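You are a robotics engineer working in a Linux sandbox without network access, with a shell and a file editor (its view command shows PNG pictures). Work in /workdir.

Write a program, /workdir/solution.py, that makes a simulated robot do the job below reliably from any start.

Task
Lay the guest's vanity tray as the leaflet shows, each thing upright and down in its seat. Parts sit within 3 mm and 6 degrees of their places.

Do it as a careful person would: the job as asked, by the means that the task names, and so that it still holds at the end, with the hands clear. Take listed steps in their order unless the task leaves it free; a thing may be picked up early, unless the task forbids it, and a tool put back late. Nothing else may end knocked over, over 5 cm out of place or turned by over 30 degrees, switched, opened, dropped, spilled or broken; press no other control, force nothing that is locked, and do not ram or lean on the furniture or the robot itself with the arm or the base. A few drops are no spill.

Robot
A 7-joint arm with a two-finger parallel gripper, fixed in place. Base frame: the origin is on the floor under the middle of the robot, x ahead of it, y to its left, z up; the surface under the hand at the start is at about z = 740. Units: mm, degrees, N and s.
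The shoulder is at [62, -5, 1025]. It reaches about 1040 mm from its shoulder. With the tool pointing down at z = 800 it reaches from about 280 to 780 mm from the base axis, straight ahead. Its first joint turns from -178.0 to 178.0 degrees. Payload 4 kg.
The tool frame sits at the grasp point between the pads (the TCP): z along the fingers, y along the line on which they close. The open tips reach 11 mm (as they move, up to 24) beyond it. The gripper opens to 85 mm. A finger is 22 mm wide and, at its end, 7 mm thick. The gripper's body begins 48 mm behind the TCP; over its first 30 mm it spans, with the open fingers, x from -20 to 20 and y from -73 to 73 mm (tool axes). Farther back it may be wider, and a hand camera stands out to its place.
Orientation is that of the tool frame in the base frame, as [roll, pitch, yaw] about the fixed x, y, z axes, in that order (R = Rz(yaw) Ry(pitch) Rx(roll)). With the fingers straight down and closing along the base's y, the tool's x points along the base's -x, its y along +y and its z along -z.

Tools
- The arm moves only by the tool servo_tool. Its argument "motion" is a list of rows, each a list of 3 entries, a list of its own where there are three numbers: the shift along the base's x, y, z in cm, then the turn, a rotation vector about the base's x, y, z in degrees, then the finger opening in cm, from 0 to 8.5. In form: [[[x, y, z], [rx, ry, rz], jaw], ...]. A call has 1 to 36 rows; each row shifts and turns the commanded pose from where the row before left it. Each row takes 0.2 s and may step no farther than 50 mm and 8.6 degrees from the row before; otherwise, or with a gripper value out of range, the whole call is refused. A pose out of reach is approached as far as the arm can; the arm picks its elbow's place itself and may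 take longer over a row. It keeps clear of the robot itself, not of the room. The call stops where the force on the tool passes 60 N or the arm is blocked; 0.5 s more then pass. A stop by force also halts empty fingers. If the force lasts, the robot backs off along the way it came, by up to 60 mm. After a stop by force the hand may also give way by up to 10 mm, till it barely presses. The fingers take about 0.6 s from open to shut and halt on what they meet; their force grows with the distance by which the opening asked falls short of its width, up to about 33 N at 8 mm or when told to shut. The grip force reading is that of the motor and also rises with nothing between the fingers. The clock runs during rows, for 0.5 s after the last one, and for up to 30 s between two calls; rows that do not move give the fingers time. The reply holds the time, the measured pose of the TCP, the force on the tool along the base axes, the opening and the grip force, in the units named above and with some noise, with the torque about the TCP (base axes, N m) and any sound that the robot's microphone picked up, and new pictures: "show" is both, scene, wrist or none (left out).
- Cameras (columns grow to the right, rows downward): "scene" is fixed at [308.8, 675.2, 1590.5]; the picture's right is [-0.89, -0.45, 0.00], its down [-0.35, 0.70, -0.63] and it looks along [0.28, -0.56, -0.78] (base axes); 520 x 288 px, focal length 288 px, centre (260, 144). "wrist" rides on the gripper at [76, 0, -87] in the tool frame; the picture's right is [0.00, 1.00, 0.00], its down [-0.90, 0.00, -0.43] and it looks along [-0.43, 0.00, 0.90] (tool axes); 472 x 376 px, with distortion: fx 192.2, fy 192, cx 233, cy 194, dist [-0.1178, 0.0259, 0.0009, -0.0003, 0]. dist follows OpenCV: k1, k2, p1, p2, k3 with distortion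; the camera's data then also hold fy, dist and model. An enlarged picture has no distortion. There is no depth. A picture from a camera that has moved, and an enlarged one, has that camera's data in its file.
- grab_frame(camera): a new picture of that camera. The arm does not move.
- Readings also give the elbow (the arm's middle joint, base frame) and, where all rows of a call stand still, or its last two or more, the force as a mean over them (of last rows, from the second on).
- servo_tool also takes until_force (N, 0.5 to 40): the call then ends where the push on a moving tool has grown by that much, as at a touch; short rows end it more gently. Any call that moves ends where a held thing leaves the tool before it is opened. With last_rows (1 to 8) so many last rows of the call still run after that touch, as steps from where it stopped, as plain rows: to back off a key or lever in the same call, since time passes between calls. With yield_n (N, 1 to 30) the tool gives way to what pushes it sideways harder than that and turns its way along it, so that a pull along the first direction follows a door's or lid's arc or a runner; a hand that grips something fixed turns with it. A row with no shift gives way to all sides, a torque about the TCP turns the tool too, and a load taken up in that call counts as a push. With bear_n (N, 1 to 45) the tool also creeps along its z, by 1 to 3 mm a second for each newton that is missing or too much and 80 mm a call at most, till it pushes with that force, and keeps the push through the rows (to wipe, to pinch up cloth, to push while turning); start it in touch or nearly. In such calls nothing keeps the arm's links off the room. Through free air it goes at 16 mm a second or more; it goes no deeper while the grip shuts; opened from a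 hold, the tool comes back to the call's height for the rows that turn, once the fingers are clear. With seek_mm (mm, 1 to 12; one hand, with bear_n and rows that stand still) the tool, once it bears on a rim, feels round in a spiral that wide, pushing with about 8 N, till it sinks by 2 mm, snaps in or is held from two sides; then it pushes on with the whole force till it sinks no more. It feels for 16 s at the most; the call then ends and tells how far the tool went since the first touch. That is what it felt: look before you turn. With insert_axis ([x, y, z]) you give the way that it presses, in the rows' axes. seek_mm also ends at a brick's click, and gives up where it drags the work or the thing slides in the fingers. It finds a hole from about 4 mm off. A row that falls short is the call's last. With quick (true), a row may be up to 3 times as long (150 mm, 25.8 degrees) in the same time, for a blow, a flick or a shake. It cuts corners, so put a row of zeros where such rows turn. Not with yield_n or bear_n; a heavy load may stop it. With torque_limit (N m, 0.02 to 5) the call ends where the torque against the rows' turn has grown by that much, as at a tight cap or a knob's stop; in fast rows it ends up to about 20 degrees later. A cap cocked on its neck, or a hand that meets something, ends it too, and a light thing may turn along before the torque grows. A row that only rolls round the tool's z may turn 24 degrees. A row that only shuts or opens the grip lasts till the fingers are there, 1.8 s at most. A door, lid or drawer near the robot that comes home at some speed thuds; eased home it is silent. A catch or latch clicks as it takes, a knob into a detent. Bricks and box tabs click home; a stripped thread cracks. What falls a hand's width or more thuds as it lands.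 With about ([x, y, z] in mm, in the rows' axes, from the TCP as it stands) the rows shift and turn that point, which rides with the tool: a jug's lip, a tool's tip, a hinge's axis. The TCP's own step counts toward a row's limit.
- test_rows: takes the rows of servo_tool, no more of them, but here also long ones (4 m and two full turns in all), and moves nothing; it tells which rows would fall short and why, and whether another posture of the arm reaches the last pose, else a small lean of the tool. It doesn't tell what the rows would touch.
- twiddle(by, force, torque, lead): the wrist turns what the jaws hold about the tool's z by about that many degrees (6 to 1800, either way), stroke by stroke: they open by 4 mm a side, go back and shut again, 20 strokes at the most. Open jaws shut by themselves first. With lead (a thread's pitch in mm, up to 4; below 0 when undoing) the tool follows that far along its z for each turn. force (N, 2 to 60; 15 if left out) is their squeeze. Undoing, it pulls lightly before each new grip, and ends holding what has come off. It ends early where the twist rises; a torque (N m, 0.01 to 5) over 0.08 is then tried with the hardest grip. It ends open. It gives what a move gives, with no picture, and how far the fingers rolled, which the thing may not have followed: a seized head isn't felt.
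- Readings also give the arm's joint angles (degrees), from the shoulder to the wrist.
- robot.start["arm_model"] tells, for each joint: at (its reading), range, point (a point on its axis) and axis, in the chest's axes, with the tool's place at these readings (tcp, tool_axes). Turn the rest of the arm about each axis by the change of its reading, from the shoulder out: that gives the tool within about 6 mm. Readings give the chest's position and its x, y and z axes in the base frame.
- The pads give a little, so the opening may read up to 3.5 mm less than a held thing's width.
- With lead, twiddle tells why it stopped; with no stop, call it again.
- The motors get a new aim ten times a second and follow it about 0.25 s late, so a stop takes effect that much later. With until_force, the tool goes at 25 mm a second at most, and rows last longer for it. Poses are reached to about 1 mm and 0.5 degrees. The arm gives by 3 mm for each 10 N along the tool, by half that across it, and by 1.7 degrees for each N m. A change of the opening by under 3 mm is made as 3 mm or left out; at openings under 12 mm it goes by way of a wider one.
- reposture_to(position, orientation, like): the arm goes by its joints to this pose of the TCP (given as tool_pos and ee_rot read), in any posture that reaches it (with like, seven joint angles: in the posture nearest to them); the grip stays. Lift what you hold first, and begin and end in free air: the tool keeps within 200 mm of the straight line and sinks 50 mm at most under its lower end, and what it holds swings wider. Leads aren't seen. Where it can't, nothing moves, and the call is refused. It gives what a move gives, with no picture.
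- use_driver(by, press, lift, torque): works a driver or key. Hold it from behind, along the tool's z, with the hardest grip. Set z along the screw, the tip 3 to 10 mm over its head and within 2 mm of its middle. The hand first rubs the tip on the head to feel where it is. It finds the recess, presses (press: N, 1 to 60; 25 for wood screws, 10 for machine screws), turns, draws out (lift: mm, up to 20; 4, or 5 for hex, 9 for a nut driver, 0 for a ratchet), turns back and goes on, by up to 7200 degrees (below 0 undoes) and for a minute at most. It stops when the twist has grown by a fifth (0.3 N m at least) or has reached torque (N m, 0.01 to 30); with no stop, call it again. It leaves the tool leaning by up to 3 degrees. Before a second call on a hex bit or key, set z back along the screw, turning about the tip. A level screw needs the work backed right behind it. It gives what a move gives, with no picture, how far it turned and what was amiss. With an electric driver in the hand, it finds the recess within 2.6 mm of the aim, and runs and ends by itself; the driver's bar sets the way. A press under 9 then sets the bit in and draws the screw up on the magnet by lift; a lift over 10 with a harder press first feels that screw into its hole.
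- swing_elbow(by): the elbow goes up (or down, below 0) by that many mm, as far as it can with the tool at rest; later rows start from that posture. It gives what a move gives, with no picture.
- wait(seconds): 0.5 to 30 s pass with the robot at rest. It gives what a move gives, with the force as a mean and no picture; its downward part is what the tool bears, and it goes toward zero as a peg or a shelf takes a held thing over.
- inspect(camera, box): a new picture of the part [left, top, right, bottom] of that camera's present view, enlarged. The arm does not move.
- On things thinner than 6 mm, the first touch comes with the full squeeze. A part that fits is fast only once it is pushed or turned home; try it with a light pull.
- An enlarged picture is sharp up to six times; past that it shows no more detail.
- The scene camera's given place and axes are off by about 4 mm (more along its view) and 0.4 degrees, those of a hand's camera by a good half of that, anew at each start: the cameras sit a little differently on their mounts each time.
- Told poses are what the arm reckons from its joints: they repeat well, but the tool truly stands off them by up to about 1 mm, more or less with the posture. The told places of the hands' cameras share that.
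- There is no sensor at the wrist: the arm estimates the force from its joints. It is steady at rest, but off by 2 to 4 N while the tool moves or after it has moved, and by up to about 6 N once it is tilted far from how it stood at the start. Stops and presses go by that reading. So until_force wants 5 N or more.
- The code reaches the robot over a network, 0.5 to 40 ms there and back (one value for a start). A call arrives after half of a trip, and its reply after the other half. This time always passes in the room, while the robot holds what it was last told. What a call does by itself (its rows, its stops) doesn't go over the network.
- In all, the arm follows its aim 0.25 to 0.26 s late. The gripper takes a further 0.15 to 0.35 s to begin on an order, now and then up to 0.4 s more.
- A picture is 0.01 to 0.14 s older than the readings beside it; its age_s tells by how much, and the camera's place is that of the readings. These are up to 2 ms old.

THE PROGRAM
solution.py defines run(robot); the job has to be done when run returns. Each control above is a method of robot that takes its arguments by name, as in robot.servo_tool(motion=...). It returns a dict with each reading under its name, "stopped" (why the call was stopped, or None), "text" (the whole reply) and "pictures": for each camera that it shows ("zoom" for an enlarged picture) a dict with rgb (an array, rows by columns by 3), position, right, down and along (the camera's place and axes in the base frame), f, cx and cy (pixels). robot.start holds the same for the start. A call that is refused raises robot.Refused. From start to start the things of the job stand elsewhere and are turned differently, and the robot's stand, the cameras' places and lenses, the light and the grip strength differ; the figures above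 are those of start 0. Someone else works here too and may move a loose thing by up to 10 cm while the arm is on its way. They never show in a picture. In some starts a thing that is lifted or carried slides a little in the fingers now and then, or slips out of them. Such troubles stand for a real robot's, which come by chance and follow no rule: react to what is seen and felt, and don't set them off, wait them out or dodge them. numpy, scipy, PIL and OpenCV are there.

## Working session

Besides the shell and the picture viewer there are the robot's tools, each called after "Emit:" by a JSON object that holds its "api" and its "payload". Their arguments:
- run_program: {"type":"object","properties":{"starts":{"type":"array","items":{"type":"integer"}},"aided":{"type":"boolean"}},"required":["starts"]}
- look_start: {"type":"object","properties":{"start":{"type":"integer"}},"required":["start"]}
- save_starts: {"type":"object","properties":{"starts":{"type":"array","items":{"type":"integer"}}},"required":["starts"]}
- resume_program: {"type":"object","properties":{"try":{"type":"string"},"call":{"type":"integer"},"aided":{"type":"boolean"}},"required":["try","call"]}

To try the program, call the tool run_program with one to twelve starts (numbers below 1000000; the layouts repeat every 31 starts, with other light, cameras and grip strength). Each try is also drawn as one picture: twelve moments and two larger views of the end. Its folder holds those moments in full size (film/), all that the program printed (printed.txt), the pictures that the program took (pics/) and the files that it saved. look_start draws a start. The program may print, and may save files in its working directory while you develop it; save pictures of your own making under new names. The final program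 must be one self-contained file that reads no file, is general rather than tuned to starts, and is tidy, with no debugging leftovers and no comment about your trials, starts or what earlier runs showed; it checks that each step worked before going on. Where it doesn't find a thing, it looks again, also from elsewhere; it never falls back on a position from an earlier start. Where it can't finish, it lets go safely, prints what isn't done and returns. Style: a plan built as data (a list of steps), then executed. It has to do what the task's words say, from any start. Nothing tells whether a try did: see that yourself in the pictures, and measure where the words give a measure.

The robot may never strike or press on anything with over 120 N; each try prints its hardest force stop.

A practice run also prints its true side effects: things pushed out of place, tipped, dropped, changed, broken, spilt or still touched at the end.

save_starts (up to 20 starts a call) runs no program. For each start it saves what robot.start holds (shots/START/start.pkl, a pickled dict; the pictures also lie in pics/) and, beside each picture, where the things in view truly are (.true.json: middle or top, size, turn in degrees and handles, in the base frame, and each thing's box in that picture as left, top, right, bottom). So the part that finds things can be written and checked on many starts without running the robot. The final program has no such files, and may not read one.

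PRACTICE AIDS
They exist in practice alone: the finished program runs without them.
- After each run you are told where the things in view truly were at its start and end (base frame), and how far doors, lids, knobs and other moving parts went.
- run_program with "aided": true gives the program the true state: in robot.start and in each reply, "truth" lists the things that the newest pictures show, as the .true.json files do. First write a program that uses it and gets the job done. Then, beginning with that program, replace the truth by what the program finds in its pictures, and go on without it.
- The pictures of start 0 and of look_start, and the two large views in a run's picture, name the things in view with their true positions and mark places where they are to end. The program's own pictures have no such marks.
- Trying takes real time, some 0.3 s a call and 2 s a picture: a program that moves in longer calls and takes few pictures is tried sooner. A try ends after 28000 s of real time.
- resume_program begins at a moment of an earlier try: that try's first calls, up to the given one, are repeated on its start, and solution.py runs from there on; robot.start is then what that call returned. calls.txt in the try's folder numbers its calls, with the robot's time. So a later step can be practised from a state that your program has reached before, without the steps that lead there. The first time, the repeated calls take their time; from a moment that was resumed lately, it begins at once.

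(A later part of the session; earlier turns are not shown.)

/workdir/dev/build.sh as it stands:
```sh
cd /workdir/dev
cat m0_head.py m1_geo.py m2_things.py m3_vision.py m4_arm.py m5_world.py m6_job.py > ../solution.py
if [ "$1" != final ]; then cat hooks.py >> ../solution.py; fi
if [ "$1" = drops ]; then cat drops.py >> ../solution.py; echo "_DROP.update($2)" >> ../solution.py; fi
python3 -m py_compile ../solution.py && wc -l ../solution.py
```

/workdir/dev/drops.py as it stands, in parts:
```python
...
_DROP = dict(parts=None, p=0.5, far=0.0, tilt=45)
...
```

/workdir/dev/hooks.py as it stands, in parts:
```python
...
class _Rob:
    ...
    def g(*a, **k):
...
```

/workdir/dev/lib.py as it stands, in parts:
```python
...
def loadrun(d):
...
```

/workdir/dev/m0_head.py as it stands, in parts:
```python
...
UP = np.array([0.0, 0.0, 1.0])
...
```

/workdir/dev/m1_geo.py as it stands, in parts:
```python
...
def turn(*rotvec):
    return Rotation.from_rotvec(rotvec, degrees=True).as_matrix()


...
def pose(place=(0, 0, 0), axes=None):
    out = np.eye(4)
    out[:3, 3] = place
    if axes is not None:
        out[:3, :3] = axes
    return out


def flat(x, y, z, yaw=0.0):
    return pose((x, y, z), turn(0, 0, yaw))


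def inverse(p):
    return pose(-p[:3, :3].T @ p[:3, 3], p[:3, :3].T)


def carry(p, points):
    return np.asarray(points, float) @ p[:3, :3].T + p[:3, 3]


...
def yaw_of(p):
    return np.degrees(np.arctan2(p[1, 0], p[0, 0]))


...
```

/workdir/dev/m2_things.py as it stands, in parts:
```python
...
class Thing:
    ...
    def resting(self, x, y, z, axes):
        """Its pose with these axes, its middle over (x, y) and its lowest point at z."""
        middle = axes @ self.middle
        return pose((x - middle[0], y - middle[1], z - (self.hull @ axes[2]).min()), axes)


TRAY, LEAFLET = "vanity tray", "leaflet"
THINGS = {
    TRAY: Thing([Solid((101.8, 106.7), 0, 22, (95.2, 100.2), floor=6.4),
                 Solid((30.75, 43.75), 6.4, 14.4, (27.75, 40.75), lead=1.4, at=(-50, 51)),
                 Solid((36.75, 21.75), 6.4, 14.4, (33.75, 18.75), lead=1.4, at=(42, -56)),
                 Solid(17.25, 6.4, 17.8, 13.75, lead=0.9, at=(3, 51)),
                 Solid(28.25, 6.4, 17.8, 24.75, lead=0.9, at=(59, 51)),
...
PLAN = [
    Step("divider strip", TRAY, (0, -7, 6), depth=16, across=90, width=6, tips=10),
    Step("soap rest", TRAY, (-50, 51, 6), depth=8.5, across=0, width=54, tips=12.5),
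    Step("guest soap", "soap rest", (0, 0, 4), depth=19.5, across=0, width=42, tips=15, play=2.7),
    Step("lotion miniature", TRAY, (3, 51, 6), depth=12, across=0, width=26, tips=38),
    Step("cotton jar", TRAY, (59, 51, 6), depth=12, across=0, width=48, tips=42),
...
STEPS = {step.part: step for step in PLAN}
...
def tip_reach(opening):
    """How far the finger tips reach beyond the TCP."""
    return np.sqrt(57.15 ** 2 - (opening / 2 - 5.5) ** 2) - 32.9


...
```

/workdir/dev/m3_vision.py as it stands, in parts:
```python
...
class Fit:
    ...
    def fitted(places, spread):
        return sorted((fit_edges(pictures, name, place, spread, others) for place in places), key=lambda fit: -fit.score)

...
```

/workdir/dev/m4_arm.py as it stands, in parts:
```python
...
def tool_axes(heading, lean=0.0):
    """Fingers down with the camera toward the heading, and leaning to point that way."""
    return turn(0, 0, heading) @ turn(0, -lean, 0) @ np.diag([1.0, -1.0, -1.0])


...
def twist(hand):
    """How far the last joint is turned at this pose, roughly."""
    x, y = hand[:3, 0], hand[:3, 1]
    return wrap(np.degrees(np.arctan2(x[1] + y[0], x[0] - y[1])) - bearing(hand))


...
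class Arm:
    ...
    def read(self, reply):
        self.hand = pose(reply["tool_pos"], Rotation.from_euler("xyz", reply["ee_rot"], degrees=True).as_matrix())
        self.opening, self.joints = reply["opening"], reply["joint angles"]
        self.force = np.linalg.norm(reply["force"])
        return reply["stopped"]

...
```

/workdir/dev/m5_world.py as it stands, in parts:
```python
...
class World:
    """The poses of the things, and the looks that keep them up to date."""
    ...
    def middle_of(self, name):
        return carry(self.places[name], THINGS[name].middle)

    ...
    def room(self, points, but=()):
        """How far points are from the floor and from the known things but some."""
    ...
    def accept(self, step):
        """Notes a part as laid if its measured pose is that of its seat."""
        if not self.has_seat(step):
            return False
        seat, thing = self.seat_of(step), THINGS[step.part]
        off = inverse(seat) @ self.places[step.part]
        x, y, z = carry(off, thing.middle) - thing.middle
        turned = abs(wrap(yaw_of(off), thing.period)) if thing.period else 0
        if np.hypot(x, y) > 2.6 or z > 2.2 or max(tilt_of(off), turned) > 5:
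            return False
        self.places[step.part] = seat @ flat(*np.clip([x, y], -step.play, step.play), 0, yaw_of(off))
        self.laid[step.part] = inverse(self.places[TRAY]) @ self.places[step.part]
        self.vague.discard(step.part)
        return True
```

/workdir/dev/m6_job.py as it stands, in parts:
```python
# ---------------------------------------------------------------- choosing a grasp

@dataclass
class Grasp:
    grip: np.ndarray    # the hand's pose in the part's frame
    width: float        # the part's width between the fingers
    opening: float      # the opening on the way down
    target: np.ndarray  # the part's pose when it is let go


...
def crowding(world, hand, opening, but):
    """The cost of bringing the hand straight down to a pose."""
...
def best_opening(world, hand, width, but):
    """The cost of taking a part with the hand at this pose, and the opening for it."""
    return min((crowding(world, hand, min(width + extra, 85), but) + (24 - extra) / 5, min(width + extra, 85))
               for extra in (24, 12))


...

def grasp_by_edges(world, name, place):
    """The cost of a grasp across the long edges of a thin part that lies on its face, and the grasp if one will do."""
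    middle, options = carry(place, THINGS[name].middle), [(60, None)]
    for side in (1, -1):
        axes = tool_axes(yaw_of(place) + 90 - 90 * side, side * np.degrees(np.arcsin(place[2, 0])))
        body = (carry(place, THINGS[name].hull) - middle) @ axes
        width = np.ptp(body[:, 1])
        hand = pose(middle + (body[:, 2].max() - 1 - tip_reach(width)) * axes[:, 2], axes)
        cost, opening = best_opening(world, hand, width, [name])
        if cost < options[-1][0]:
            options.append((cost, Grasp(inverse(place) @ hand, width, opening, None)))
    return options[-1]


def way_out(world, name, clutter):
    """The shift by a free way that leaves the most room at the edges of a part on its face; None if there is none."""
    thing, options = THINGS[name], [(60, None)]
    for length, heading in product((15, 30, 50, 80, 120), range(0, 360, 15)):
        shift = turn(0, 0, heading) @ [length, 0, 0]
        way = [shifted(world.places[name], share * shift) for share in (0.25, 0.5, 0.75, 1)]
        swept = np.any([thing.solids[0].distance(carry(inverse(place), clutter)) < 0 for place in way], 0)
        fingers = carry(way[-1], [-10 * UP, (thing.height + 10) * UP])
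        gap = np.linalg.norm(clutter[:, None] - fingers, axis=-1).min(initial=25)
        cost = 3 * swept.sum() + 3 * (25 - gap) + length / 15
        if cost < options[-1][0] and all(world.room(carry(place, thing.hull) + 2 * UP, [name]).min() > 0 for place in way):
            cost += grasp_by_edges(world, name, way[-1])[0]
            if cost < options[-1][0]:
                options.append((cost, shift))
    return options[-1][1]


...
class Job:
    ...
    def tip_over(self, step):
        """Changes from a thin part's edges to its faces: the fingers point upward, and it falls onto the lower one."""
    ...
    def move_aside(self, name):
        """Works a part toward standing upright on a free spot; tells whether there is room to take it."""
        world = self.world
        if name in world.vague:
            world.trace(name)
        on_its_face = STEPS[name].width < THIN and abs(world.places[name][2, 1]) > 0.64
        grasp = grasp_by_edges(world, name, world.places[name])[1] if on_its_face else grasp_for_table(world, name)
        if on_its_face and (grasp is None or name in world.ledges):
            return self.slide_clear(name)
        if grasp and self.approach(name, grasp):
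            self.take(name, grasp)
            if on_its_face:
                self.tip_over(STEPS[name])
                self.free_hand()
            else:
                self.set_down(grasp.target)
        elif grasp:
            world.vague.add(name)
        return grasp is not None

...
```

```bash
cd /workdir/dev; mkdir -p old/c9a; cp m*.py old/c9a/; python3 - <<'E'
s=open('m6_job.py').read()
a=s.index('def grasp_by_edges'); b=s.index('def way_out')
s=s[:a]+'''def across_corner(world, name, grip, width):
    """The pose of a thin part, held by its edges, on the rim across a free corner of the tray; None if there is none."""
    thing, options = THINGS[name], [(60, None)]
    for corner, flipped in product(CORNERS, (0, 180)):
        place = world.places[TRAY] @ corner
        axes = turn(0, 0, yaw_of(place) + flipped) @ turn(-90 * np.sign(grip[1, 2]), 0, 0)
        target = thing.resting(*place[:3, 3], axes)
        untried = all(np.linalg.norm(point - place[:3, 3]) > 30 for point in world.tried)
        if untried and world.room(carry(target, thing.hull) + 3 * UP, [name]).min() > 0:
            options.append((crowding(world, target @ grip, width + 12, [name]), target))
    return min(options, key=lambda pair: pair[0])[1]


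def grasp_by_edges(world, name, place):
    """The cost of a grasp across the long edges of a thin part that lies on its face, and the grasp if one will do.

    The very tips hold it poorly, so where they cannot reach past its underside, it is first taken to where they can.
    """
    middle, options = carry(place, THINGS[name].middle), [(70, None)]
    for side, past in product((1, -1), (6, -1)):
        axes = tool_axes(yaw_of(place) + 90 - 90 * side, side * np.degrees(np.arcsin(place[2, 0])))
        body = (carry(place, THINGS[name].hull) - middle) @ axes
        width = np.ptp(body[:, 1])
        hand = pose(middle + (body[:, 2].max() + past - tip_reach(width)) * axes[:, 2], axes)
        cost, opening = best_opening(world, hand, width, [name])
        cost += crowding(world, hand, width, [name]) if past > 0 else 25
        if cost < options[-1][0]:
            grip = inverse(place) @ hand
            options.append((cost, Grasp(grip, width, opening, None if past > 0 else across_corner(world, name, grip, width))))
    return options[-1]


'''+s[b:]
s=s.replace('''    thing, options = THINGS[name], [(60, None)]
    for length, heading in product((15, 30, 50, 80, 120)''','''    thing, options = THINGS[name], [(85, None)]
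    for length, heading in product((15, 30, 50, 80, 120)''')
s=s.replace("middle, options = carry(place, THINGS[name].middle), [(70, None)]","middle, options = carry(place, THINGS[name].middle), [(85, None)]")
s=s.replace('''            if on_its_face:
                self.tip_over(STEPS[name])''','''            if grasp.target is None:
                self.tip_over(STEPS[name])''')
s=s.replace('''    target: np.ndarray  # the part's pose when it is let go
''','''    target: np.ndarray  # the part's pose when it is let go; None if it is to be tipped over in the fingers
''')
s=s.replace('''# ---------------------------------------------------------------- choosing a grasp

''','''# ---------------------------------------------------------------- choosing a grasp

CORNERS = [flat(42, -47, 22, 45), flat(-42, 47, 22, 45)]    # in the tray's frame: its rim bears a strip laid there


''')
open('m6_job.py','w').write(s)
E
grep -n "def flat" -A4 m1_geo.py; cat > t_edge.py <<'E'
from lib import *
import sys
for a in sys.argv[1:]:
    run,j=a.split(':'); L=loadrun(run); name='divider strip'
    for v in L:
        if v['stack'][-2:]==['move_aside','approach']:
            w=World.__new__(World); w.places=dict(v['places']); w.bumps=[]; w.laid={}; w.tried=[]
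            p=w.places[name]; c,g=grasp_by_edges(w,name,p)
            print(run,np.round(w.middle_of(name)),round(c,1),g and (round(g.opening), g.target is None or (np.round((g.target@g.grip)[:3,3]), np.round((g.target@g.grip)[:3,2],2), round(twist(g.target@g.grip)))))
            if g and g.target is not None:
                w.places[name]=g.target; c,g=grasp_by_edges(w,name,g.target); print('    then',round(c,1),g.target is None,g.opening)
            break
E
bash build.sh; python3 t_edge.py 048_start3:0 048_start9:0 048_start14:0 048_start20:0 048_start25:0 048_start29:0 047_start9:0 018_start11:0 018_start13:0 019_start16:0
```

```text
23:def flat(x, y, z, yaw=0.0):
24-    return pose((x, y, z), turn(0, 0, yaw))
25-
26-
27-def inverse(p):
1879 ../solution.py
048_start3 [633. 127. 774.] 17.1 (30, True)
048_start9 [601. 247. 773.] 43.5 (18, True)
048_start14 [553. 221. 766.] 26.0 (60, (array([537.,  82., 786.]), array([ 0.,  0., -1.]), -59))
    then 8.6 True 59.80000000000007
048_start20 [532. 340. 766.] 13.3 (32, True)
048_start25 [729.  69. 758.] 30.1 (60, (array([670.,  16., 786.]), array([-0., -0., -1.]), -44))
    then 8.2 True 59.800000000000075
048_start29 [558. 214. 765.] 26.8 (60, (array([558.,  96., 786.]), array([-0., -0., -1.]), -59))
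    then 8.7 True 59.80000000000007
047_start9 [591. 391. 744.] 27.3 (60, (array([555., 186., 786.]), array([-0.,  0., -1.]), -74))
    then 9.2 True 59.80000000000008
018_start11 [638.  29. 763.] 12.8 (60, True)
018_start13 [656. 254. 764.] 28.8 (60, (array([672.,  81., 785.]), array([ 0.04,  0.04, -1.  ]), -51))
    then 8.4 True 59.80000000000009
019_start16 [605. 245. 763.] 2.8 (48, True)
```

```bash
cd /workdir; cat >> dev/drops.py <<'E'

_lay1 = Job.lay
def _lay(self, step):
    if _DROP.get('only') and step is PLAN[_DROP['only']]: raise SystemError('enough')
    return _lay1(self, step)
Job.lay = _lay
_run1 = run
def run(robot):
    try: _run1(robot)
    except SystemError: print('enough')
E
bash dev/build.sh drops "dict(parts=['strip'], p=1, far=1, seed=5, only=1)"
```

```text
1962 ../solution.py
```

Emit:
{"api": "run_program", "payload": {"starts": [14,25,29,16,15,6], "aided": true}}

```text
start 14: the program ran to its end; ended at 298 s after 147 calls; force stops 0; side effects: none; picture: runs/049_start14/film.png
truly, at the start (base frame, mm): vanity tray middle [587.0, 120.0, 751.0], turned -94.0 degrees; divider strip middle [551.0, 305.0, 762.0], turned 179.0 degrees; soap rest middle [493.0, 395.0, 756.0], turned -91.0 degrees; guest soap middle [613.0, 394.0, 760.0], turned -91.0 degrees; lotion miniature middle [610.0, -104.0, 785.0], turned -80.0 degrees; cotton jar middle [709.0, -183.0, 780.0], turned -80.0 degrees; jar stopper middle [621.0, -198.0, 759.0], turned -80.0 degrees; pumice stone middle [542.0, -153.0, 758.0], turned -80.0 degrees; rinsing cup middle [694.0, -90.0, 786.0], turned -80.0 degrees; soap parts tray middle [552.0, 360.0, 748.0], turned -91.0 degrees
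truly, at the end (base frame, mm): vanity tray middle [586.0, 120.0, 751.0], turned -94.0 degrees; divider strip middle [579.0, 121.0, 764.0], turned -94.0 degrees; soap rest middle [493.0, 395.0, 756.0], turned -91.0 degrees; guest soap middle [613.0, 394.0, 760.0], turned -91.0 degrees; lotion miniature middle [610.0, -104.0, 785.0], turned -80.0 degrees; cotton jar middle [709.0, -183.0, 780.0], turned -80.0 degrees; jar stopper middle [621.0, -198.0, 759.0], turned -80.0 degrees; pumice stone middle [542.0, -153.0, 758.0], turned -80.0 degrees; rinsing cup middle [694.0, -90.0, 786.0], turned -80.0 degrees; soap parts tray middle [552.0, 360.0, 748.0], turned -91.0 degrees; jar parts tray middle [627.0, -149.0, 746.0], turned -80.0 degrees; vanity tray leaflet middle [937.0, 23.0, 873.0], turned -81.0 degrees
Trouble: dropped on purpose.
Trouble: the part slipped out of the fingers.
enough

start 25: the program ran to its end; ended at 187 s after 93 calls; force stops 0; side effects: none; picture: runs/049_start25/film.png
truly, at the start (base frame, mm): vanity tray middle [716.0, 60.0, 751.0], turned -88.0 degrees; divider strip middle [713.0, 271.0, 762.0], turned -164.0 degrees; soap rest middle [631.0, 341.0, 756.0], turned -74.0 degrees; guest soap middle [746.0, 375.0, 760.0], turned -74.0 degrees; lotion miniature middle [675.0, -188.0, 785.0], turned -87.0 degrees; cotton jar middle [765.0, -278.0, 780.0], turned -87.0 degrees; jar stopper middle [675.0, -282.0, 759.0], turned -87.0 degrees; pumice stone middle [602.0, -229.0, 758.0], turned -87.0 degrees; rinsing cup middle [760.0, -184.0, 786.0], turned -87.0 degrees; jar parts tray middle [688.0, -235.0, 746.0], turned -87.0 degrees
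truly, at the end (base frame, mm): vanity tray middle [716.0, 60.0, 751.0], turned -88.0 degrees; divider strip middle [710.0, 59.0, 764.0], turned 92.0 degrees; soap rest middle [631.0, 341.0, 756.0], turned -74.0 degrees; guest soap middle [746.0, 375.0, 760.0], turned -74.0 degrees; lotion miniature middle [675.0, -188.0, 785.0], turned -87.0 degrees; cotton jar middle [765.0, -278.0, 780.0], turned -87.0 degrees; jar stopper middle [675.0, -282.0, 759.0], turned -87.0 degrees; pumice stone middle [602.0, -229.0, 758.0], turned -87.0 degrees; rinsing cup middle [760.0, -184.0, 786.0], turned -87.0 degrees; jar parts tray middle [688.0, -235.0, 746.0], turned -87.0 degrees; vanity tray leaflet middle [1014.0, 127.0, 873.0], turned -84.0 degrees; soap parts tray middle [698.0, 324.0, 748.0], turned -74.0 degrees
Trouble: dropped on purpose.
enough

start 29: the program ran to its end; ended at 300 s after 146 calls; force stops 0; side effects: none; picture: runs/049_start29/film.png
truly, at the start (base frame, mm): vanity tray middle [607.0, 134.0, 751.0], turned -93.0 degrees; divider strip middle [532.0, 323.0, 762.0], turned 171.0 degrees; soap rest middle [486.0, 421.0, 756.0], turned -99.0 degrees; guest soap middle [605.0, 403.0, 760.0], turned -99.0 degrees; lotion miniature middle [573.0, -109.0, 785.0], turned -81.0 degrees; cotton jar middle [671.0, -189.0, 780.0], turned -81.0 degrees; jar stopper middle [582.0, -202.0, 759.0], turned -81.0 degrees; pumice stone middle [504.0, -156.0, 758.0], turned -81.0 degrees; rinsing cup middle [657.0, -96.0, 786.0], turned -81.0 degrees; jar parts tray middle [590.0, -154.0, 746.0], turned -81.0 degrees
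truly, at the end (base frame, mm): vanity tray middle [607.0, 134.0, 751.0], turned -93.0 degrees; divider strip middle [601.0, 133.0, 764.0], turned -93.0 degrees; soap rest middle [486.0, 421.0, 756.0], turned -99.0 degrees; guest soap middle [605.0, 403.0, 760.0], turned -99.0 degrees; lotion miniature middle [573.0, -109.0, 785.0], turned -81.0 degrees; cotton jar middle [671.0, -189.0, 780.0], turned -81.0 degrees; jar stopper middle [582.0, -202.0, 759.0], turned -81.0 degrees; pumice stone middle [504.0, -156.0, 758.0], turned -81.0 degrees; rinsing cup middle [657.0, -96.0, 786.0], turned -81.0 degrees; jar parts tray middle [590.0, -154.0, 746.0], turned -81.0 degrees; vanity tray leaflet middle [941.0, 86.0, 873.0], turned -86.0 degrees; soap parts tray middle [540.0, 378.0, 748.0], turned -99.0 degrees
Trouble: dropped on purpose.
Trouble: the part slipped out of the fingers.
enough

start 16: the program ran to its end; ended at 208 s after 99 calls; force stops 0; side effects: none; picture: runs/049_start16/film.png
truly, at the start (base frame, mm): vanity tray middle [636.0, 104.0, 751.0], turned -90.0 degrees; divider strip middle [587.0, 320.0, 762.0], turned 158.0 degrees; soap rest middle [565.0, 426.0, 756.0], turned -112.0 degrees; guest soap middle [676.0, 381.0, 760.0], turned -112.0 degrees; lotion miniature middle [674.0, -170.0, 785.0], turned -94.0 degrees; cotton jar middle [752.0, -269.0, 780.0], turned -94.0 degrees; jar stopper middle [663.0, -263.0, 759.0], turned -94.0 degrees; pumice stone middle [596.0, -202.0, 758.0], turned -94.0 degrees; rinsing cup middle [759.0, -175.0, 786.0], turned -94.0 degrees; soap parts tray middle [608.0, 371.0, 748.0], turned -112.0 degrees
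truly, at the end (base frame, mm): vanity tray middle [636.0, 104.0, 751.0], turned -90.0 degrees; divider strip middle [630.0, 104.0, 764.0], turned -90.0 degrees; soap rest middle [565.0, 426.0, 756.0], turned -112.0 degrees; guest soap middle [676.0, 381.0, 760.0], turned -112.0 degrees; lotion miniature middle [674.0, -170.0, 785.0], turned -94.0 degrees; cotton jar middle [752.0, -269.0, 780.0], turned -94.0 degrees; jar stopper middle [663.0, -263.0, 759.0], turned -94.0 degrees; pumice stone middle [596.0, -202.0, 758.0], turned -94.0 degrees; rinsing cup middle [759.0, -175.0, 786.0], turned -94.0 degrees; vanity tray leaflet middle [938.0, 99.0, 873.0], turned -92.0 degrees; jar parts tray middle [681.0, -217.0, 746.0], turned -94.0 degrees; soap parts tray middle [608.0, 371.0, 748.0], turned -112.0 degrees
Trouble: dropped on purpose.
enough

start 15: the program ran to its end; ended at 226 s after 116 calls; force stops 0; side effects: none; picture: runs/049_start15/film.png
truly, at the start (base frame, mm): vanity tray middle [695.0, 97.0, 751.0], turned -74.0 degrees; divider strip middle [645.0, 339.0, 762.0], turned 161.0 degrees; soap rest middle [618.0, 444.0, 756.0], turned -109.0 degrees; guest soap middle [731.0, 405.0, 760.0], turned -109.0 degrees; lotion miniature middle [690.0, -137.0, 785.0], turned -81.0 degrees; cotton jar middle [789.0, -217.0, 780.0], turned -81.0 degrees; jar stopper middle [700.0, -231.0, 759.0], turned -81.0 degrees; pumice stone middle [622.0, -186.0, 758.0], turned -81.0 degrees; rinsing cup middle [774.0, -124.0, 786.0], turned -81.0 degrees
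truly, at the end (base frame, mm): 
Trouble: dropped on purpose.
enough

start 6: the program ran to its end; ended at 281 s after 141 calls; force stops 0; side effects: none; picture: runs/049_start6/film.png
truly, at the start (base frame, mm): vanity tray middle [591.0, 73.0, 751.0], turned -73.0 degrees; divider strip middle [561.0, 288.0, 762.0], turned -173.0 degrees; soap rest middle [490.0, 369.0, 756.0], turned -83.0 degrees; guest soap middle [609.0, 385.0, 760.0], turned -83.0 degrees; lotion miniature middle [592.0, -165.0, 785.0], turned -101.0 degrees; cotton jar middle [659.0, -273.0, 780.0], turned -101.0 degrees; jar stopper middle [570.0, -256.0, 759.0], turned -101.0 degrees; pumice stone middle [512.0, -188.0, 758.0], turned -101.0 degrees; rinsing cup middle [676.0, -181.0, 786.0], turned -101.0 degrees; jar parts tray middle [594.0, -213.0, 746.0], turned -101.0 degrees; vanity tray leaflet middle [931.0, -24.0, 873.0], turned -109.0 degrees
truly, at the end (base frame, mm): vanity tray middle [592.0, 73.0, 751.0], turned -73.0 degrees; divider strip middle [585.0, 72.0, 764.0], turned 107.0 degrees; soap rest middle [490.0, 369.0, 756.0], turned -83.0 degrees; guest soap middle [609.0, 385.0, 760.0], turned -83.0 degrees; lotion miniature middle [592.0, -165.0, 785.0], turned -101.0 degrees; cotton jar middle [659.0, -273.0, 780.0], turned -101.0 degrees; jar stopper middle [570.0, -256.0, 759.0], turned -101.0 degrees; pumice stone middle [512.0, -188.0, 758.0], turned -101.0 degrees; rinsing cup middle [676.0, -181.0, 786.0], turned -101.0 degrees; soap parts tray middle [554.0, 342.0, 748.0], turned -83.0 degrees; jar parts tray middle [594.0, -213.0, 746.0], turned -101.0 degrees; vanity tray leaflet middle [931.0, -24.0, 873.0], turned -109.0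 degrees
Trouble: dropped on purpose.
Trouble: the divider strip is gone from its place.
enough
```

```bash
cd /workdir; for s in 14 29 15 6; do echo "=== $s"; grep -e "^move_aside" -e "^take " -e "^tip_over" -e "^set_down" -e "^slide" -e MISHAP -e "SLID" -e "STOP" -e "^put" -e "MOVED" runs/049_start$s/dbg.txt | sed 's/divider strip//; s/\.0\b//g; s/ was .*//' | cut -c1-110 | tr '\n' ';' | sed 's/  */ /g' | fold -w 230; echo; done; grep "divider strip" runs/049_start15/dbg.txt | grep -e TRUTH -e MOVED | tail -1
```

```text
=== 14
take ; MOVED [551, 224, 765] yaw -133 tilt 91 [760, 770];MISHAP lay dropped on purpose;move_aside ;take ;set_down;move_aside ;take ;tip_over ; MOVED [765, 131, 1078] yaw -79 tilt 67 [1068, 1089]; MOVED [756, 129, 1095] yaw -79 til
t 65 [1084, 1106];set_down; MOVED [495, -385, 758] yaw 139 tilt 180 [740, 776];take ;put ;move_aside ;take ;set_down; STOP stopped in row 4: the held thing left the tool; the commanded pose is now the measured one;MISHAP set_down 
the part slipped out of the fingers;
=== 29
take ; MOVED [557, 215, 765] yaw -123 tilt 91 [761, 770];MISHAP lay dropped on purpose;move_aside ;take ;set_down; STOP stopped in row 4: the held thing left the tool; the commanded pose is now the measured one;MISHAP set_down the
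 part slipped out of the fingers;move_aside ;take ;set_down;move_aside ;take ;tip_over ; MOVED [744, 215, 1077] yaw -74 tilt 67 [1067, 1087]; MOVED [736, 212, 1094] yaw -73 tilt 65 [1083, 1105];set_down; MOVED [477, -383, 758] yaw
 138 tilt 180 [740, 776];take ;put ;
=== 15
take ; MOVED [664, 151, 762] yaw 123 tilt 89 [749, 776];MISHAP lay dropped on purpose;move_aside ;take ;set_down; MOVED [662, 43, 765] yaw 151 tilt 90 [762, 768];move_aside ;take ;tip_over ; MOVED [774, 58, 1078] yaw 95 tilt 66 [1
068, 1088]; MOVED [767, 58, 1095] yaw 95 tilt 65 [1084, 1106];set_down; MOVED [541, -36, 758] yaw 86 tilt 180 [740, 776];take ;put ;
=== 6
take ; MOVED [587, 176, 765] yaw 134 tilt 89 [761, 770];MISHAP lay dropped on purpose;move_aside ;take ;set_down;move_aside ;take ;tip_over ; MOVED [776, 30, 1079] yaw 93 tilt 114 [1068, 1089]; MOVED [769, 29, 1096] yaw 93 tilt 11
5 [1085, 1107];set_down; MOVED [492, -426, 758] yaw 135 tilt 1 [740, 776];move_aside ;MISHAP approach the is gone from its place;take ;put ;
      TRUTH divider strip [688.0, 94.0, 764.0] yaw 106.0 tilt 180 [746.0, 782.0] was [688.0, 94.0, 790.0]
```

```bash
cd /workdir; for s in 14 29; do echo "=== $s"; n=$(grep -n "MISHAP.*slipped" runs/049_start$s/dbg.txt | head -1 | cut -d: -f1); head -$((n+1)) runs/049_start$s/dbg.txt | grep -v -e "fit " -e "spot " -e " pic " | tail -14 | cut -c1-165; done
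```

```text
=== 14
grasp_for_table divider strip
   NOTE lean 0 opening 29.4 target [450.0, 545.0, 740.0] yaw 54.4 tilt 0.0
approach divider strip
  #127 t=266 10 [579.3, 120.2, 904.7] [-179.8, -5.2, 86.1] F [-0.5, 1.0, -0.9] op 29.4 J0,38,-18,81,7,60,68  
  #129 t=267 3 [579.0, 121.2, 831.1] [-179.8, -5.2, 86.2] F [1.3, 1.6, 0.4] op 29.4 J0,43,-15,86,7,50,69  
  #131 t=270 11 until=8 [578.8, 120.5, 787.6] [-179.8, -5.1, 86.2] F [-0.4, 1.1, 0.0] op 29.4 J1,47,-14,88,8,44,68  
take divider strip
  #132 t=271 1 [578.9, 120.6, 787.7] [-179.8, -4.7, 86.2] F [0.0, 0.9, -0.5] op 6.1 J1,47,-14,88,8,44,68  
set_down
  #133 t=273 4 [579.2, 120.8, 829.4] [-179.8, -4.7, 86.2] F [-0.4, 0.7, -0.5] op 0.0 J1,43,-15,86,7,50,68 stopped in row 4: 
      STOP stopped in row 4: the held thing left the tool; the commanded pose is now the measured one
      TRUTH divider strip [579.0, 121.0, 764.0] yaw -94.0 tilt 180 [746.0, 782.0] was [579.0, 121.0, 772.0]
MISHAP set_down the part slipped out of the fingers
free_hand
=== 29
approach divider strip
  #46 t=101 23 [555.7, 216.2, 905.4] [179.7, -0.2, 56.5] F [1.4, 0.4, 1.4] op 60.5 J2,44,-40,77,29,67,11  
  #48 t=102 4 [556.6, 216.0, 794.5] [-180.0, 0.1, 56.4] F [2.0, 0.5, 2.1] op 60.5 J3,52,-36,83,35,54,6  
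  #50 t=104 3 until=8 [556.8, 215.6, 786.7] [-180.0, 0.0, 56.4] F [0.9, 1.0, -0.3] op 60.5 J4,53,-35,84,35,53,6  
take divider strip
  #51 t=105 1 [556.8, 215.5, 786.8] [-180.0, 0.0, 56.4] F [0.8, 1.0, -0.1] op 36.1 J4,53,-35,84,35,53,6  
set_down
  #52 t=106 3 [556.4, 215.3, 812.2] [-180.0, 0.0, 56.4] F [0.2, -0.2, 0.0] op 36.1 J3,51,-36,83,33,56,7  
      TRUTH divider strip [557.0, 214.0, 790.0] yaw -123.0 tilt 90 [787.0, 793.0] was [557.0, 215.0, 765.0]
  #53 t=107 16 [556.5, 197.7, 811.5] [-180.0, 0.0, 41.5] F [1.2, 0.6, 1.2] op 26.4 J3,49,-32,84,30,54,-3 stopped in row 4: 
      STOP stopped in row 4: the held thing left the tool; the commanded pose is now the measured one
      TRUTH divider strip [552.0, 212.0, 765.0] yaw -115.0 tilt 90 [762.0, 768.0] was [557.0, 214.0, 790.0]
MISHAP set_down the part slipped out of the fingers
free_hand
```

```bash
cd /workdir; n=$(grep -n "MISHAP approach" runs/049_start6/dbg.txt | head -1 | cut -d: -f1); head -$((n+1)) runs/049_start6/dbg.txt | tail -32 | cut -c1-150; sed -n '/^def fit_any_way/,/^def mouth_first/p;/^def tidied/,/^$/p' dev/m3_vision.py
```

```text
trace divider strip
  #90 t=189 19 [494.5, -389.6, 904.7] [-179.8, 0.0, 80.4] F [0.1, -0.3, 1.0] op 85.3 J-55,47,-27,66,21,71,108  
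  #91 pic 26
  #92 t=192 13 [526.5, -423.4, 905.3] [-179.9, 0.2, 0.2] F [-0.6, 0.0, 1.6] op 85.3 J-46,51,-9,52,7,76,38  
  #93 pic 27
  #94 t=196 15 [490.8, -459.5, 905.3] [179.9, 0.2, -89.9] F [0.1, 0.7, 0.2] op 85.3 J-43,50,10,53,-8,76,-38  
  #95 pic 28
  #96 t=199 13 [454.7, -431.0, 904.8] [-180.0, 0.3, -169.4] F [1.7, -0.8, 0.6] op 85.3 J-34,45,27,68,-20,71,-108  
  #97 pic 29
      fit divider strip (5, 5, 3, 0, 0, 8) q=0.98/0.78 [491.4, -425.3, 741.0] yaw 135.3 tilt 0.0 by [-2.3, 0.4, -3.0]
      fit divider strip (5, 5, 3, 0, 0, 8) q=0.06/0.03 [652.9, -472.3, 748.4] yaw 86.7 tilt 90.0 by [4.4, -0.8, 1.7]
      fit divider strip (5, 5, 3, 0, 0, 8) q=0.98/0.78 [491.4, -425.3, 741.0] yaw 135.3 tilt 0.0 by [-0.6, -0.3, -3.0]
      fit divider strip (5, 5, 3, 0, 0, 8) q=0.19/0.12 [549.0, -249.2, 745.4] yaw 1.7 tilt 90.0 by [-4.9, -10.4, -1.3]
      fit divider strip (5, 5, 3, 0, 0, 8) q=0.98/0.78 [491.4, -425.3, 741.0] yaw 135.3 tilt 0.0 by [-0.4, 1.8, -3.0]
      fit divider strip (5, 5, 3, 0, 0, 8) q=1.00/0.91 [257.2, -348.9, 749.6] yaw 89.9 tilt 90.0 by [-6.5, -1.5, 2.9]
      fit divider strip (5, 5, 3, 0, 0, 8) q=0.98/0.78 [491.4, -425.3, 741.0] yaw 135.3 tilt 0.0 by [1.4, -0.3, -3.0]
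      fit divider strip (5, 5, 3, 0, 0, 8) q=0.33/0.17 [541.2, -580.7, 743.4] yaw -0.7 tilt 90.0 by [-6.8, 16.1, -3.3]
      fit divider strip (5, 5, 6, 10, 10, 10) q=0.98/0.79 [491.5, -425.2, 740.9] yaw -44.7 tilt 0.2 by [1.5, -0.2, 0.9]
      fit divider strip (5, 5, 6, 10, 10, 10) q=1.00/0.91 [257.2, -348.9, 749.6] yaw 89.8 tilt 90.0 by [0.0, 0.0, -0.0]
      fit divider strip (5, 5, 6, 10, 10, 10) q=0.98/0.79 [491.5, -425.2, 740.9] yaw 135.3 tilt 0.2 by [0.0, 0.1, -0.0]
      fit divider strip (5, 5, 6, 10, 10, 10) q=0.98/0.79 [491.5, -425.2, 740.9] yaw 135.3 tilt 0.2 by [0.0, 0.1, -0.0]
      fit divider strip (5, 5, 6, 10, 10, 10) q=0.98/0.79 [491.5, -425.2, 740.9] yaw 135.3 tilt 0.2 by [0.0, 0.1, -0.0]
      fit divider strip (3, 3, 3, 6, 6, 3) q=1.00/0.91 [257.2, -348.9, 749.6] yaw 89.8 tilt 90.0 by [-0.0, 0.0, 0.0]
move_aside divider strip
approach divider strip
  #98 t=205 13 [273.9, -348.4, 904.7] [-179.8, 0.1, -89.9] F [0.6, 0.1, 0.9] op 60.0 J-51,23,10,106,-5,51,-25  
  #99 pic 30
      fit divider strip (5, 5, 0, 0, 0, 2.6) q=0.24/0.13 [262.7, -350.5, 749.6] yaw 90.7 tilt 90.0 by [5.5, -1.6, 0.0]
      fit divider strip (5, 5, 0, 0, 0, 2.6) q=0.00/0.00 [43.2, -292.6, 749.6] yaw 89.9 tilt 90.0 by [0.0, 0.0, 0.0]
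  #100 pic 31
MISHAP approach the divider strip is gone from its place
free_hand
def fit_any_way(pictures, name, guess, others):
    """The best fit of a part that may lie any way near a guess; to lie flat is likelier than to lean."""
    def fitted(places, spread):
        return sorted((fit_edges(pictures, name, place, spread, others) for place in places), key=lambda fit: -fit.score)

    middle, guesses = carry(guess, THINGS[name].middle), []
    for picture in pictures:
        votes = open_votes(picture, name, others)[0]
        for attitudes in attitudes_of(name, True):
            guesses += [place for _, place in match_outlines(picture, name, votes, middle, attitudes)[:1]]
    lying = fitted(guesses, (5, 5, 3, 0, 0, 8))
    leaning = fitted([guess] + [fit.pose for fit in lying[:4]], (5, 5, 6, 10, 10, 10))[0]
    leaning = fit_edges(pictures, name, leaning.pose, (3, 3, 3, 6, 6, 3), others)
    return lying[0] if lying and lying[0].score > leaning.score - 0.06 else leaning


def mouth_first(pictures, name, place, others):
def tidied(name, place):
    """Of the poses that look the same, the most upright; a round thing is spun till its x is level."""
    thing = THINGS[name]
    if place[2, 2] < 0 and len(thing.solids) == 1 and thing.solids[0].hole is None:
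        place = place @ thing.flip
    return place if thing.period else place @ flat(0, 0, 0, -np.degrees(np.arctan2(place[2, 0], place[2, 1])))
```

```bash
cd /workdir; n=$(grep -n "^put" runs/049_start14/dbg.txt | tail -1 | cut -d: -f1); tail -n +$((n-8)) runs/049_start14/dbg.txt | grep -v " pic " | head -42 | cut -c1-150
```

```text
      fit divider strip (5, 5, 0, 0, 0, 2.6) q=1.00/0.71 [494.9, -385.2, 740.0] yaw 138.2 tilt 0.0 by [2.3, -0.9, 0.0]
  #98 t=213 4 [494.2, -384.6, 807.0] [-179.9, 0.2, -42.0] F [0.0, 0.1, 0.5] op 30.4 J-32,50,18,75,-17,57,11  
      fit divider strip (5, 5, 0, 0, 0, 2.6) q=0.96/0.66 [495.8, -383.9, 740.0] yaw 138.3 tilt 0.0 by [0.9, 1.3, 0.0]
      fit divider strip (5, 5, 0, 0, 0, 2.6) q=0.97/0.66 [495.8, -383.9, 740.0] yaw 138.3 tilt 0.0 by [2.9, -3.0, 0.0]
  #100 t=215 9 until=8 [495.0, -383.0, 774.0] [179.8, 0.0, -41.7] F [0.5, 0.3, 0.6] op 30.4 J-32,53,17,76,-17,52,12  
take divider strip
  #101 t=216 1 [494.9, -382.9, 773.8] [179.8, 0.0, -41.7] F [0.6, 0.1, 0.5] op 6.1 J-32,53,17,76,-17,52,12  
put divider strip
  #102 t=219 10 [495.1, -383.1, 882.2] [179.8, 0.0, -41.7] F [-0.5, 0.2, -3.2] op 6.1 J-31,45,19,71,-14,66,9  
      TRUTH divider strip [496.0, -384.0, 866.0] yaw 138.0 tilt 180 [848.0, 885.0] was [496.0, -384.0, 758.0]
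  #103 t=224 21 [578.8, 121.2, 882.2] [179.9, -0.3, 86.3] F [0.7, 0.5, -0.7] op 6.1 J3,39,-15,82,11,59,64  
      TRUTH divider strip [579.0, 122.0, 866.0] yaw -94.0 tilt 180 [848.0, 885.0] was [496.0, -384.0, 866.0]
      fit divider strip (0, 0.6, 0, 0, 0, 0.5) q=0.98/0.73 [579.3, 122.7, 848.4] yaw -94.1 tilt 0.3 by [0.3, -0.0, 0.0]
      fit vanity tray (2, 2, 0, 0, 0, 0.7) q=0.94/0.69 [586.9, 120.6, 740.0] yaw -93.9 tilt 0.0 by [0.1, -0.4, 0.0]
  #105 t=228 18 until=10 [579.2, 120.2, 805.8] [179.9, -0.3, 86.2] F [0.1, 0.9, 0.6] op 6.1 J5,45,-12,86,11,49,64  
      TRUTH divider strip [579.0, 122.0, 790.0] yaw -94.0 tilt 180 [772.0, 808.0] was [579.0, 122.0, 866.0]
      fit divider strip (0, 0.6, 0, 0, 0, 0.5) q=0.94/0.71 [579.4, 121.7, 772.0] yaw -93.8 tilt 0.3 by [0.1, -0.0, 0.0]
      fit vanity tray (2, 2, 0, 0, 0, 0.7) q=0.92/0.70 [587.0, 120.8, 740.0] yaw -93.9 tilt 0.0 by [0.1, 0.1, 0.0]
  #107 t=232 15 until=8 [579.4, 120.3, 787.1] [179.9, -0.3, 86.3] F [-0.4, 0.1, 0.4] op 6.1 J5,47,-12,87,12,46,64 stopped in row 12 
      TRUTH divider strip [580.0, 121.0, 772.0] yaw -94.0 tilt 175 [746.0, 798.0] was [579.0, 122.0, 790.0]
      fit divider strip (0, 0.6, 0, 0, 0, 0.5) q=0.94/0.56 [579.6, 121.8, 753.3] yaw -94.0 tilt 0.3 by [0.0, -0.0, 0.0]
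      fit vanity tray (2, 2, 0, 0, 0, 0.7) q=0.90/0.67 [586.9, 120.6, 740.0] yaw -93.9 tilt 0.0 by [-0.1, -0.2, 0.0]
  #109 t=234 9 until=15 [579.8, 120.4, 787.1] [179.8, -0.1, 86.3] F [-0.3, 0.2, 1.3] op 6.1 J5,47,-12,87,12,46,63 stopped in row 6: 
let_go
  #110 t=235 1 [578.7, 120.4, 787.2] [179.8, -0.1, 86.3] F [0.4, 0.3, 1.5] op 16.0 J5,47,-12,87,12,46,63  
  #111 t=236 6 [579.1, 120.3, 828.8] [179.7, -0.1, 86.3] F [0.1, 0.6, -2.2] op 16.0 J5,43,-13,85,11,51,64  
review
  #112 t=238 6 [579.0, 120.5, 905.4] [179.8, 0.1, 86.3] F [1.1, 0.1, -0.3] op 85.1 J4,38,-14,80,10,62,65  
  #113 t=239 3 [584.0, 159.9, 905.0] [-180.0, 0.0, 92.8] F [-0.9, 0.1, -0.1] op 85.1 J8,40,-16,76,11,64,67  
  #115 t=242 13 [624.5, 129.7, 904.2] [-179.7, 0.1, 12.8] F [0.1, 0.3, -0.4] op 85.1 J14,43,3,68,-3,68,2  
  #117 t=245 13 [603.3, 85.0, 904.9] [-179.8, -0.2, -66.9] F [1.7, 2.4, -1.2] op 85.1 J21,40,23,77,-16,65,-63  
      fit vanity tray (3, 3, 0.7, 0.1, 0.1, 1) q=0.91/0.71 [586.6, 120.9, 740.1] yaw -93.9 tilt 0.0 by [-0.3, 0.3, 0.1]
      fit vanity tray (3, 3, 0.7, 0.1, 0.1, 1) q=0.91/0.66 [586.7, 120.5, 740.1] yaw -93.8 tilt 0.0 by [-0.2, -0.1, 0.1]
      fit vanity tray (3, 3, 0.7, 0.1, 0.1, 1) q=0.93/0.72 [586.6, 120.7, 739.9] yaw -93.9 tilt 0.0 by [-0.3, 0.2, -0.1]
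seated divider strip
      fit divider strip (0.4, 0.4, 0, 0, 0, 1) q=0.61/0.38 [578.7, 121.2, 746.0] yaw -94.0 tilt 0.0 by [-1.0, 0.0, 0.0]
      fit divider strip (4, 4, 4, 14, 14, 2) q=0.92/0.69 [579.1, 123.3, 754.6] yaw -93.9 tilt 5.1 by [-0.6, 2.2, 3.6]
      fit divider strip (3, 3, 4, 4, 4, 2) q=0.92/0.69 [579.1, 123.3, 754.6] yaw -93.9 tilt 5.1 by [-0.6, 2.2, 5.6]
      fit divider strip (3, 3, 4, 4, 4, 2) q=0.91/0.69 [579.1, 123.3, 754.6] yaw -93.9 tilt 5.1 by [0.0, 0.0, 0.0]
   NOTE seated false divider strip
centre divider strip
trace divider strip
```

```bash
cd /workdir; tot=0; bad=0; for d in runs/0[2-4]*; do f=$d/dbg.txt; [ -f $f ] || continue; python3 - $f <<'E'
import sys,re
t=open(sys.argv[1]).read()
# puts of the strip that reached let_go and the verdict after
for m in re.finditer(r'^put divider strip\n(.*?)^(let_go|MISHAP)(.*?)(?=^lay |^END|^trace|^free_hand)', t, re.S|re.M):
    if m.group(2)=='let_go': print('bad' if 'seated false divider' in m.group(3) else 'ok', sys.argv[1], 'first' if t[:m.start()].count('set_down')==0 else 'after')
E
done > /tmp/strip.txt; cut -d' ' -f1,3 /tmp/strip.txt | sort | uniq -c; grep bad /tmp/strip.txt; for d in runs/028* runs/031* runs/033*; do echo -n "$(wc -l < $d/calls.txt) "; done; echo; sed -n '/^def match_outlines/,/^def /p' dev/m3_vision.py
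```

```text
      2 bad after
      1 bad first
     18 ok after
     91 ok first
bad runs/035_start138/dbg.txt first
bad runs/048_start3/dbg.txt after
bad runs/049_start14/dbg.txt after
252 273 232 205 200 210 199 203 218 200 227 206 205 232 200 204 202 204 207 232 199 197 220 206 244 205 203 250 200 195 202 197 207 
def match_outlines(picture, name, votes, seed, attitudes):
    """Slides the thing's outline, in each attitude, over the votes round a seed; gives (score, pose) pairs."""
    thing = THINGS[name]
    scale = picture.scale(seed)
    shrink = min(1.0, (50 if thing.radius > 80 else 24) / (thing.radius * scale))
    half = int(2.3 * thing.radius * scale * shrink) + 3
    origin = picture.project(seed) - half / shrink
    patch = cv2.warpAffine(cv2.blur(votes, (int(1 / shrink),) * 2), np.c_[np.eye(2) / shrink, origin], (2 * half + 1,) * 2,
                           flags=cv2.INTER_LINEAR | cv2.WARP_INVERSE_MAP)
    found = []
    for axes in attitudes:
        place = thing.resting(seed[0], seed[1], TABLE_Z + (0 if name == TRAY else 4), axes)
        outlines = [(outline - origin) * shrink for outline in picture.outlines(thing.solids, place)]
        corner = np.floor(np.vstack(outlines).min(0)) - 4
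        size = (np.ceil(np.vstack(outlines).max(0)) - corner + 5).astype(int)
        if size.max() >= len(patch):
            continue
        inner = np.zeros(size[::-1], np.uint8)
        for outline in outlines:
            cv2.fillConvexPoly(inner, np.round((outline - corner) * 16).astype(np.int32), 1, shift=4)
        band = cv2.dilate(inner, np.ones((7, 7))) - inner
        score = (cv2.matchTemplate(patch, inner.astype(np.float32), cv2.TM_CCORR) / inner.sum()
                 - cv2.matchTemplate(np.maximum(patch, 0), band.astype(np.float32), cv2.TM_CCORR) / band.sum())
        _, top, _, where = cv2.minMaxLoc(score)
        middle = carry(place, thing.middle)
        there = picture.on_level(picture.project(middle) + (where - corner) / shrink, middle[2])
        found.append((top, shifted(place, there - middle)))
    return sorted(found, key=lambda pair: -pair[0])


def attitudes_of(name, fallen):
```

```bash
cd /workdir/dev; python3 - <<'E'
s=open('m3_vision.py').read()
s=s.replace('''    lying = fitted(guesses, (5, 5, 3, 0, 0, 8))
''','''    near = [place for place in guesses if np.linalg.norm(carry(place, THINGS[name].middle) - middle) < 120]
    lying = fitted(near, (5, 5, 3, 0, 0, 8))
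''')
open('m3_vision.py','w').write(s)
s=open('m5_world.py').read()
s=s.replace("if np.hypot(x, y) > 2.6 or z > 2.2","if np.hypot(x, y) > 2.2 or z > 2.2")
open('m5_world.py','w').write(s)
E
cd ..; bash dev/build.sh drops "dict(parts=['none'], p=0, mouth=['guest soap'], off=3.0, seed=3, only=3)"
```

```text
1963 ../solution.py
```

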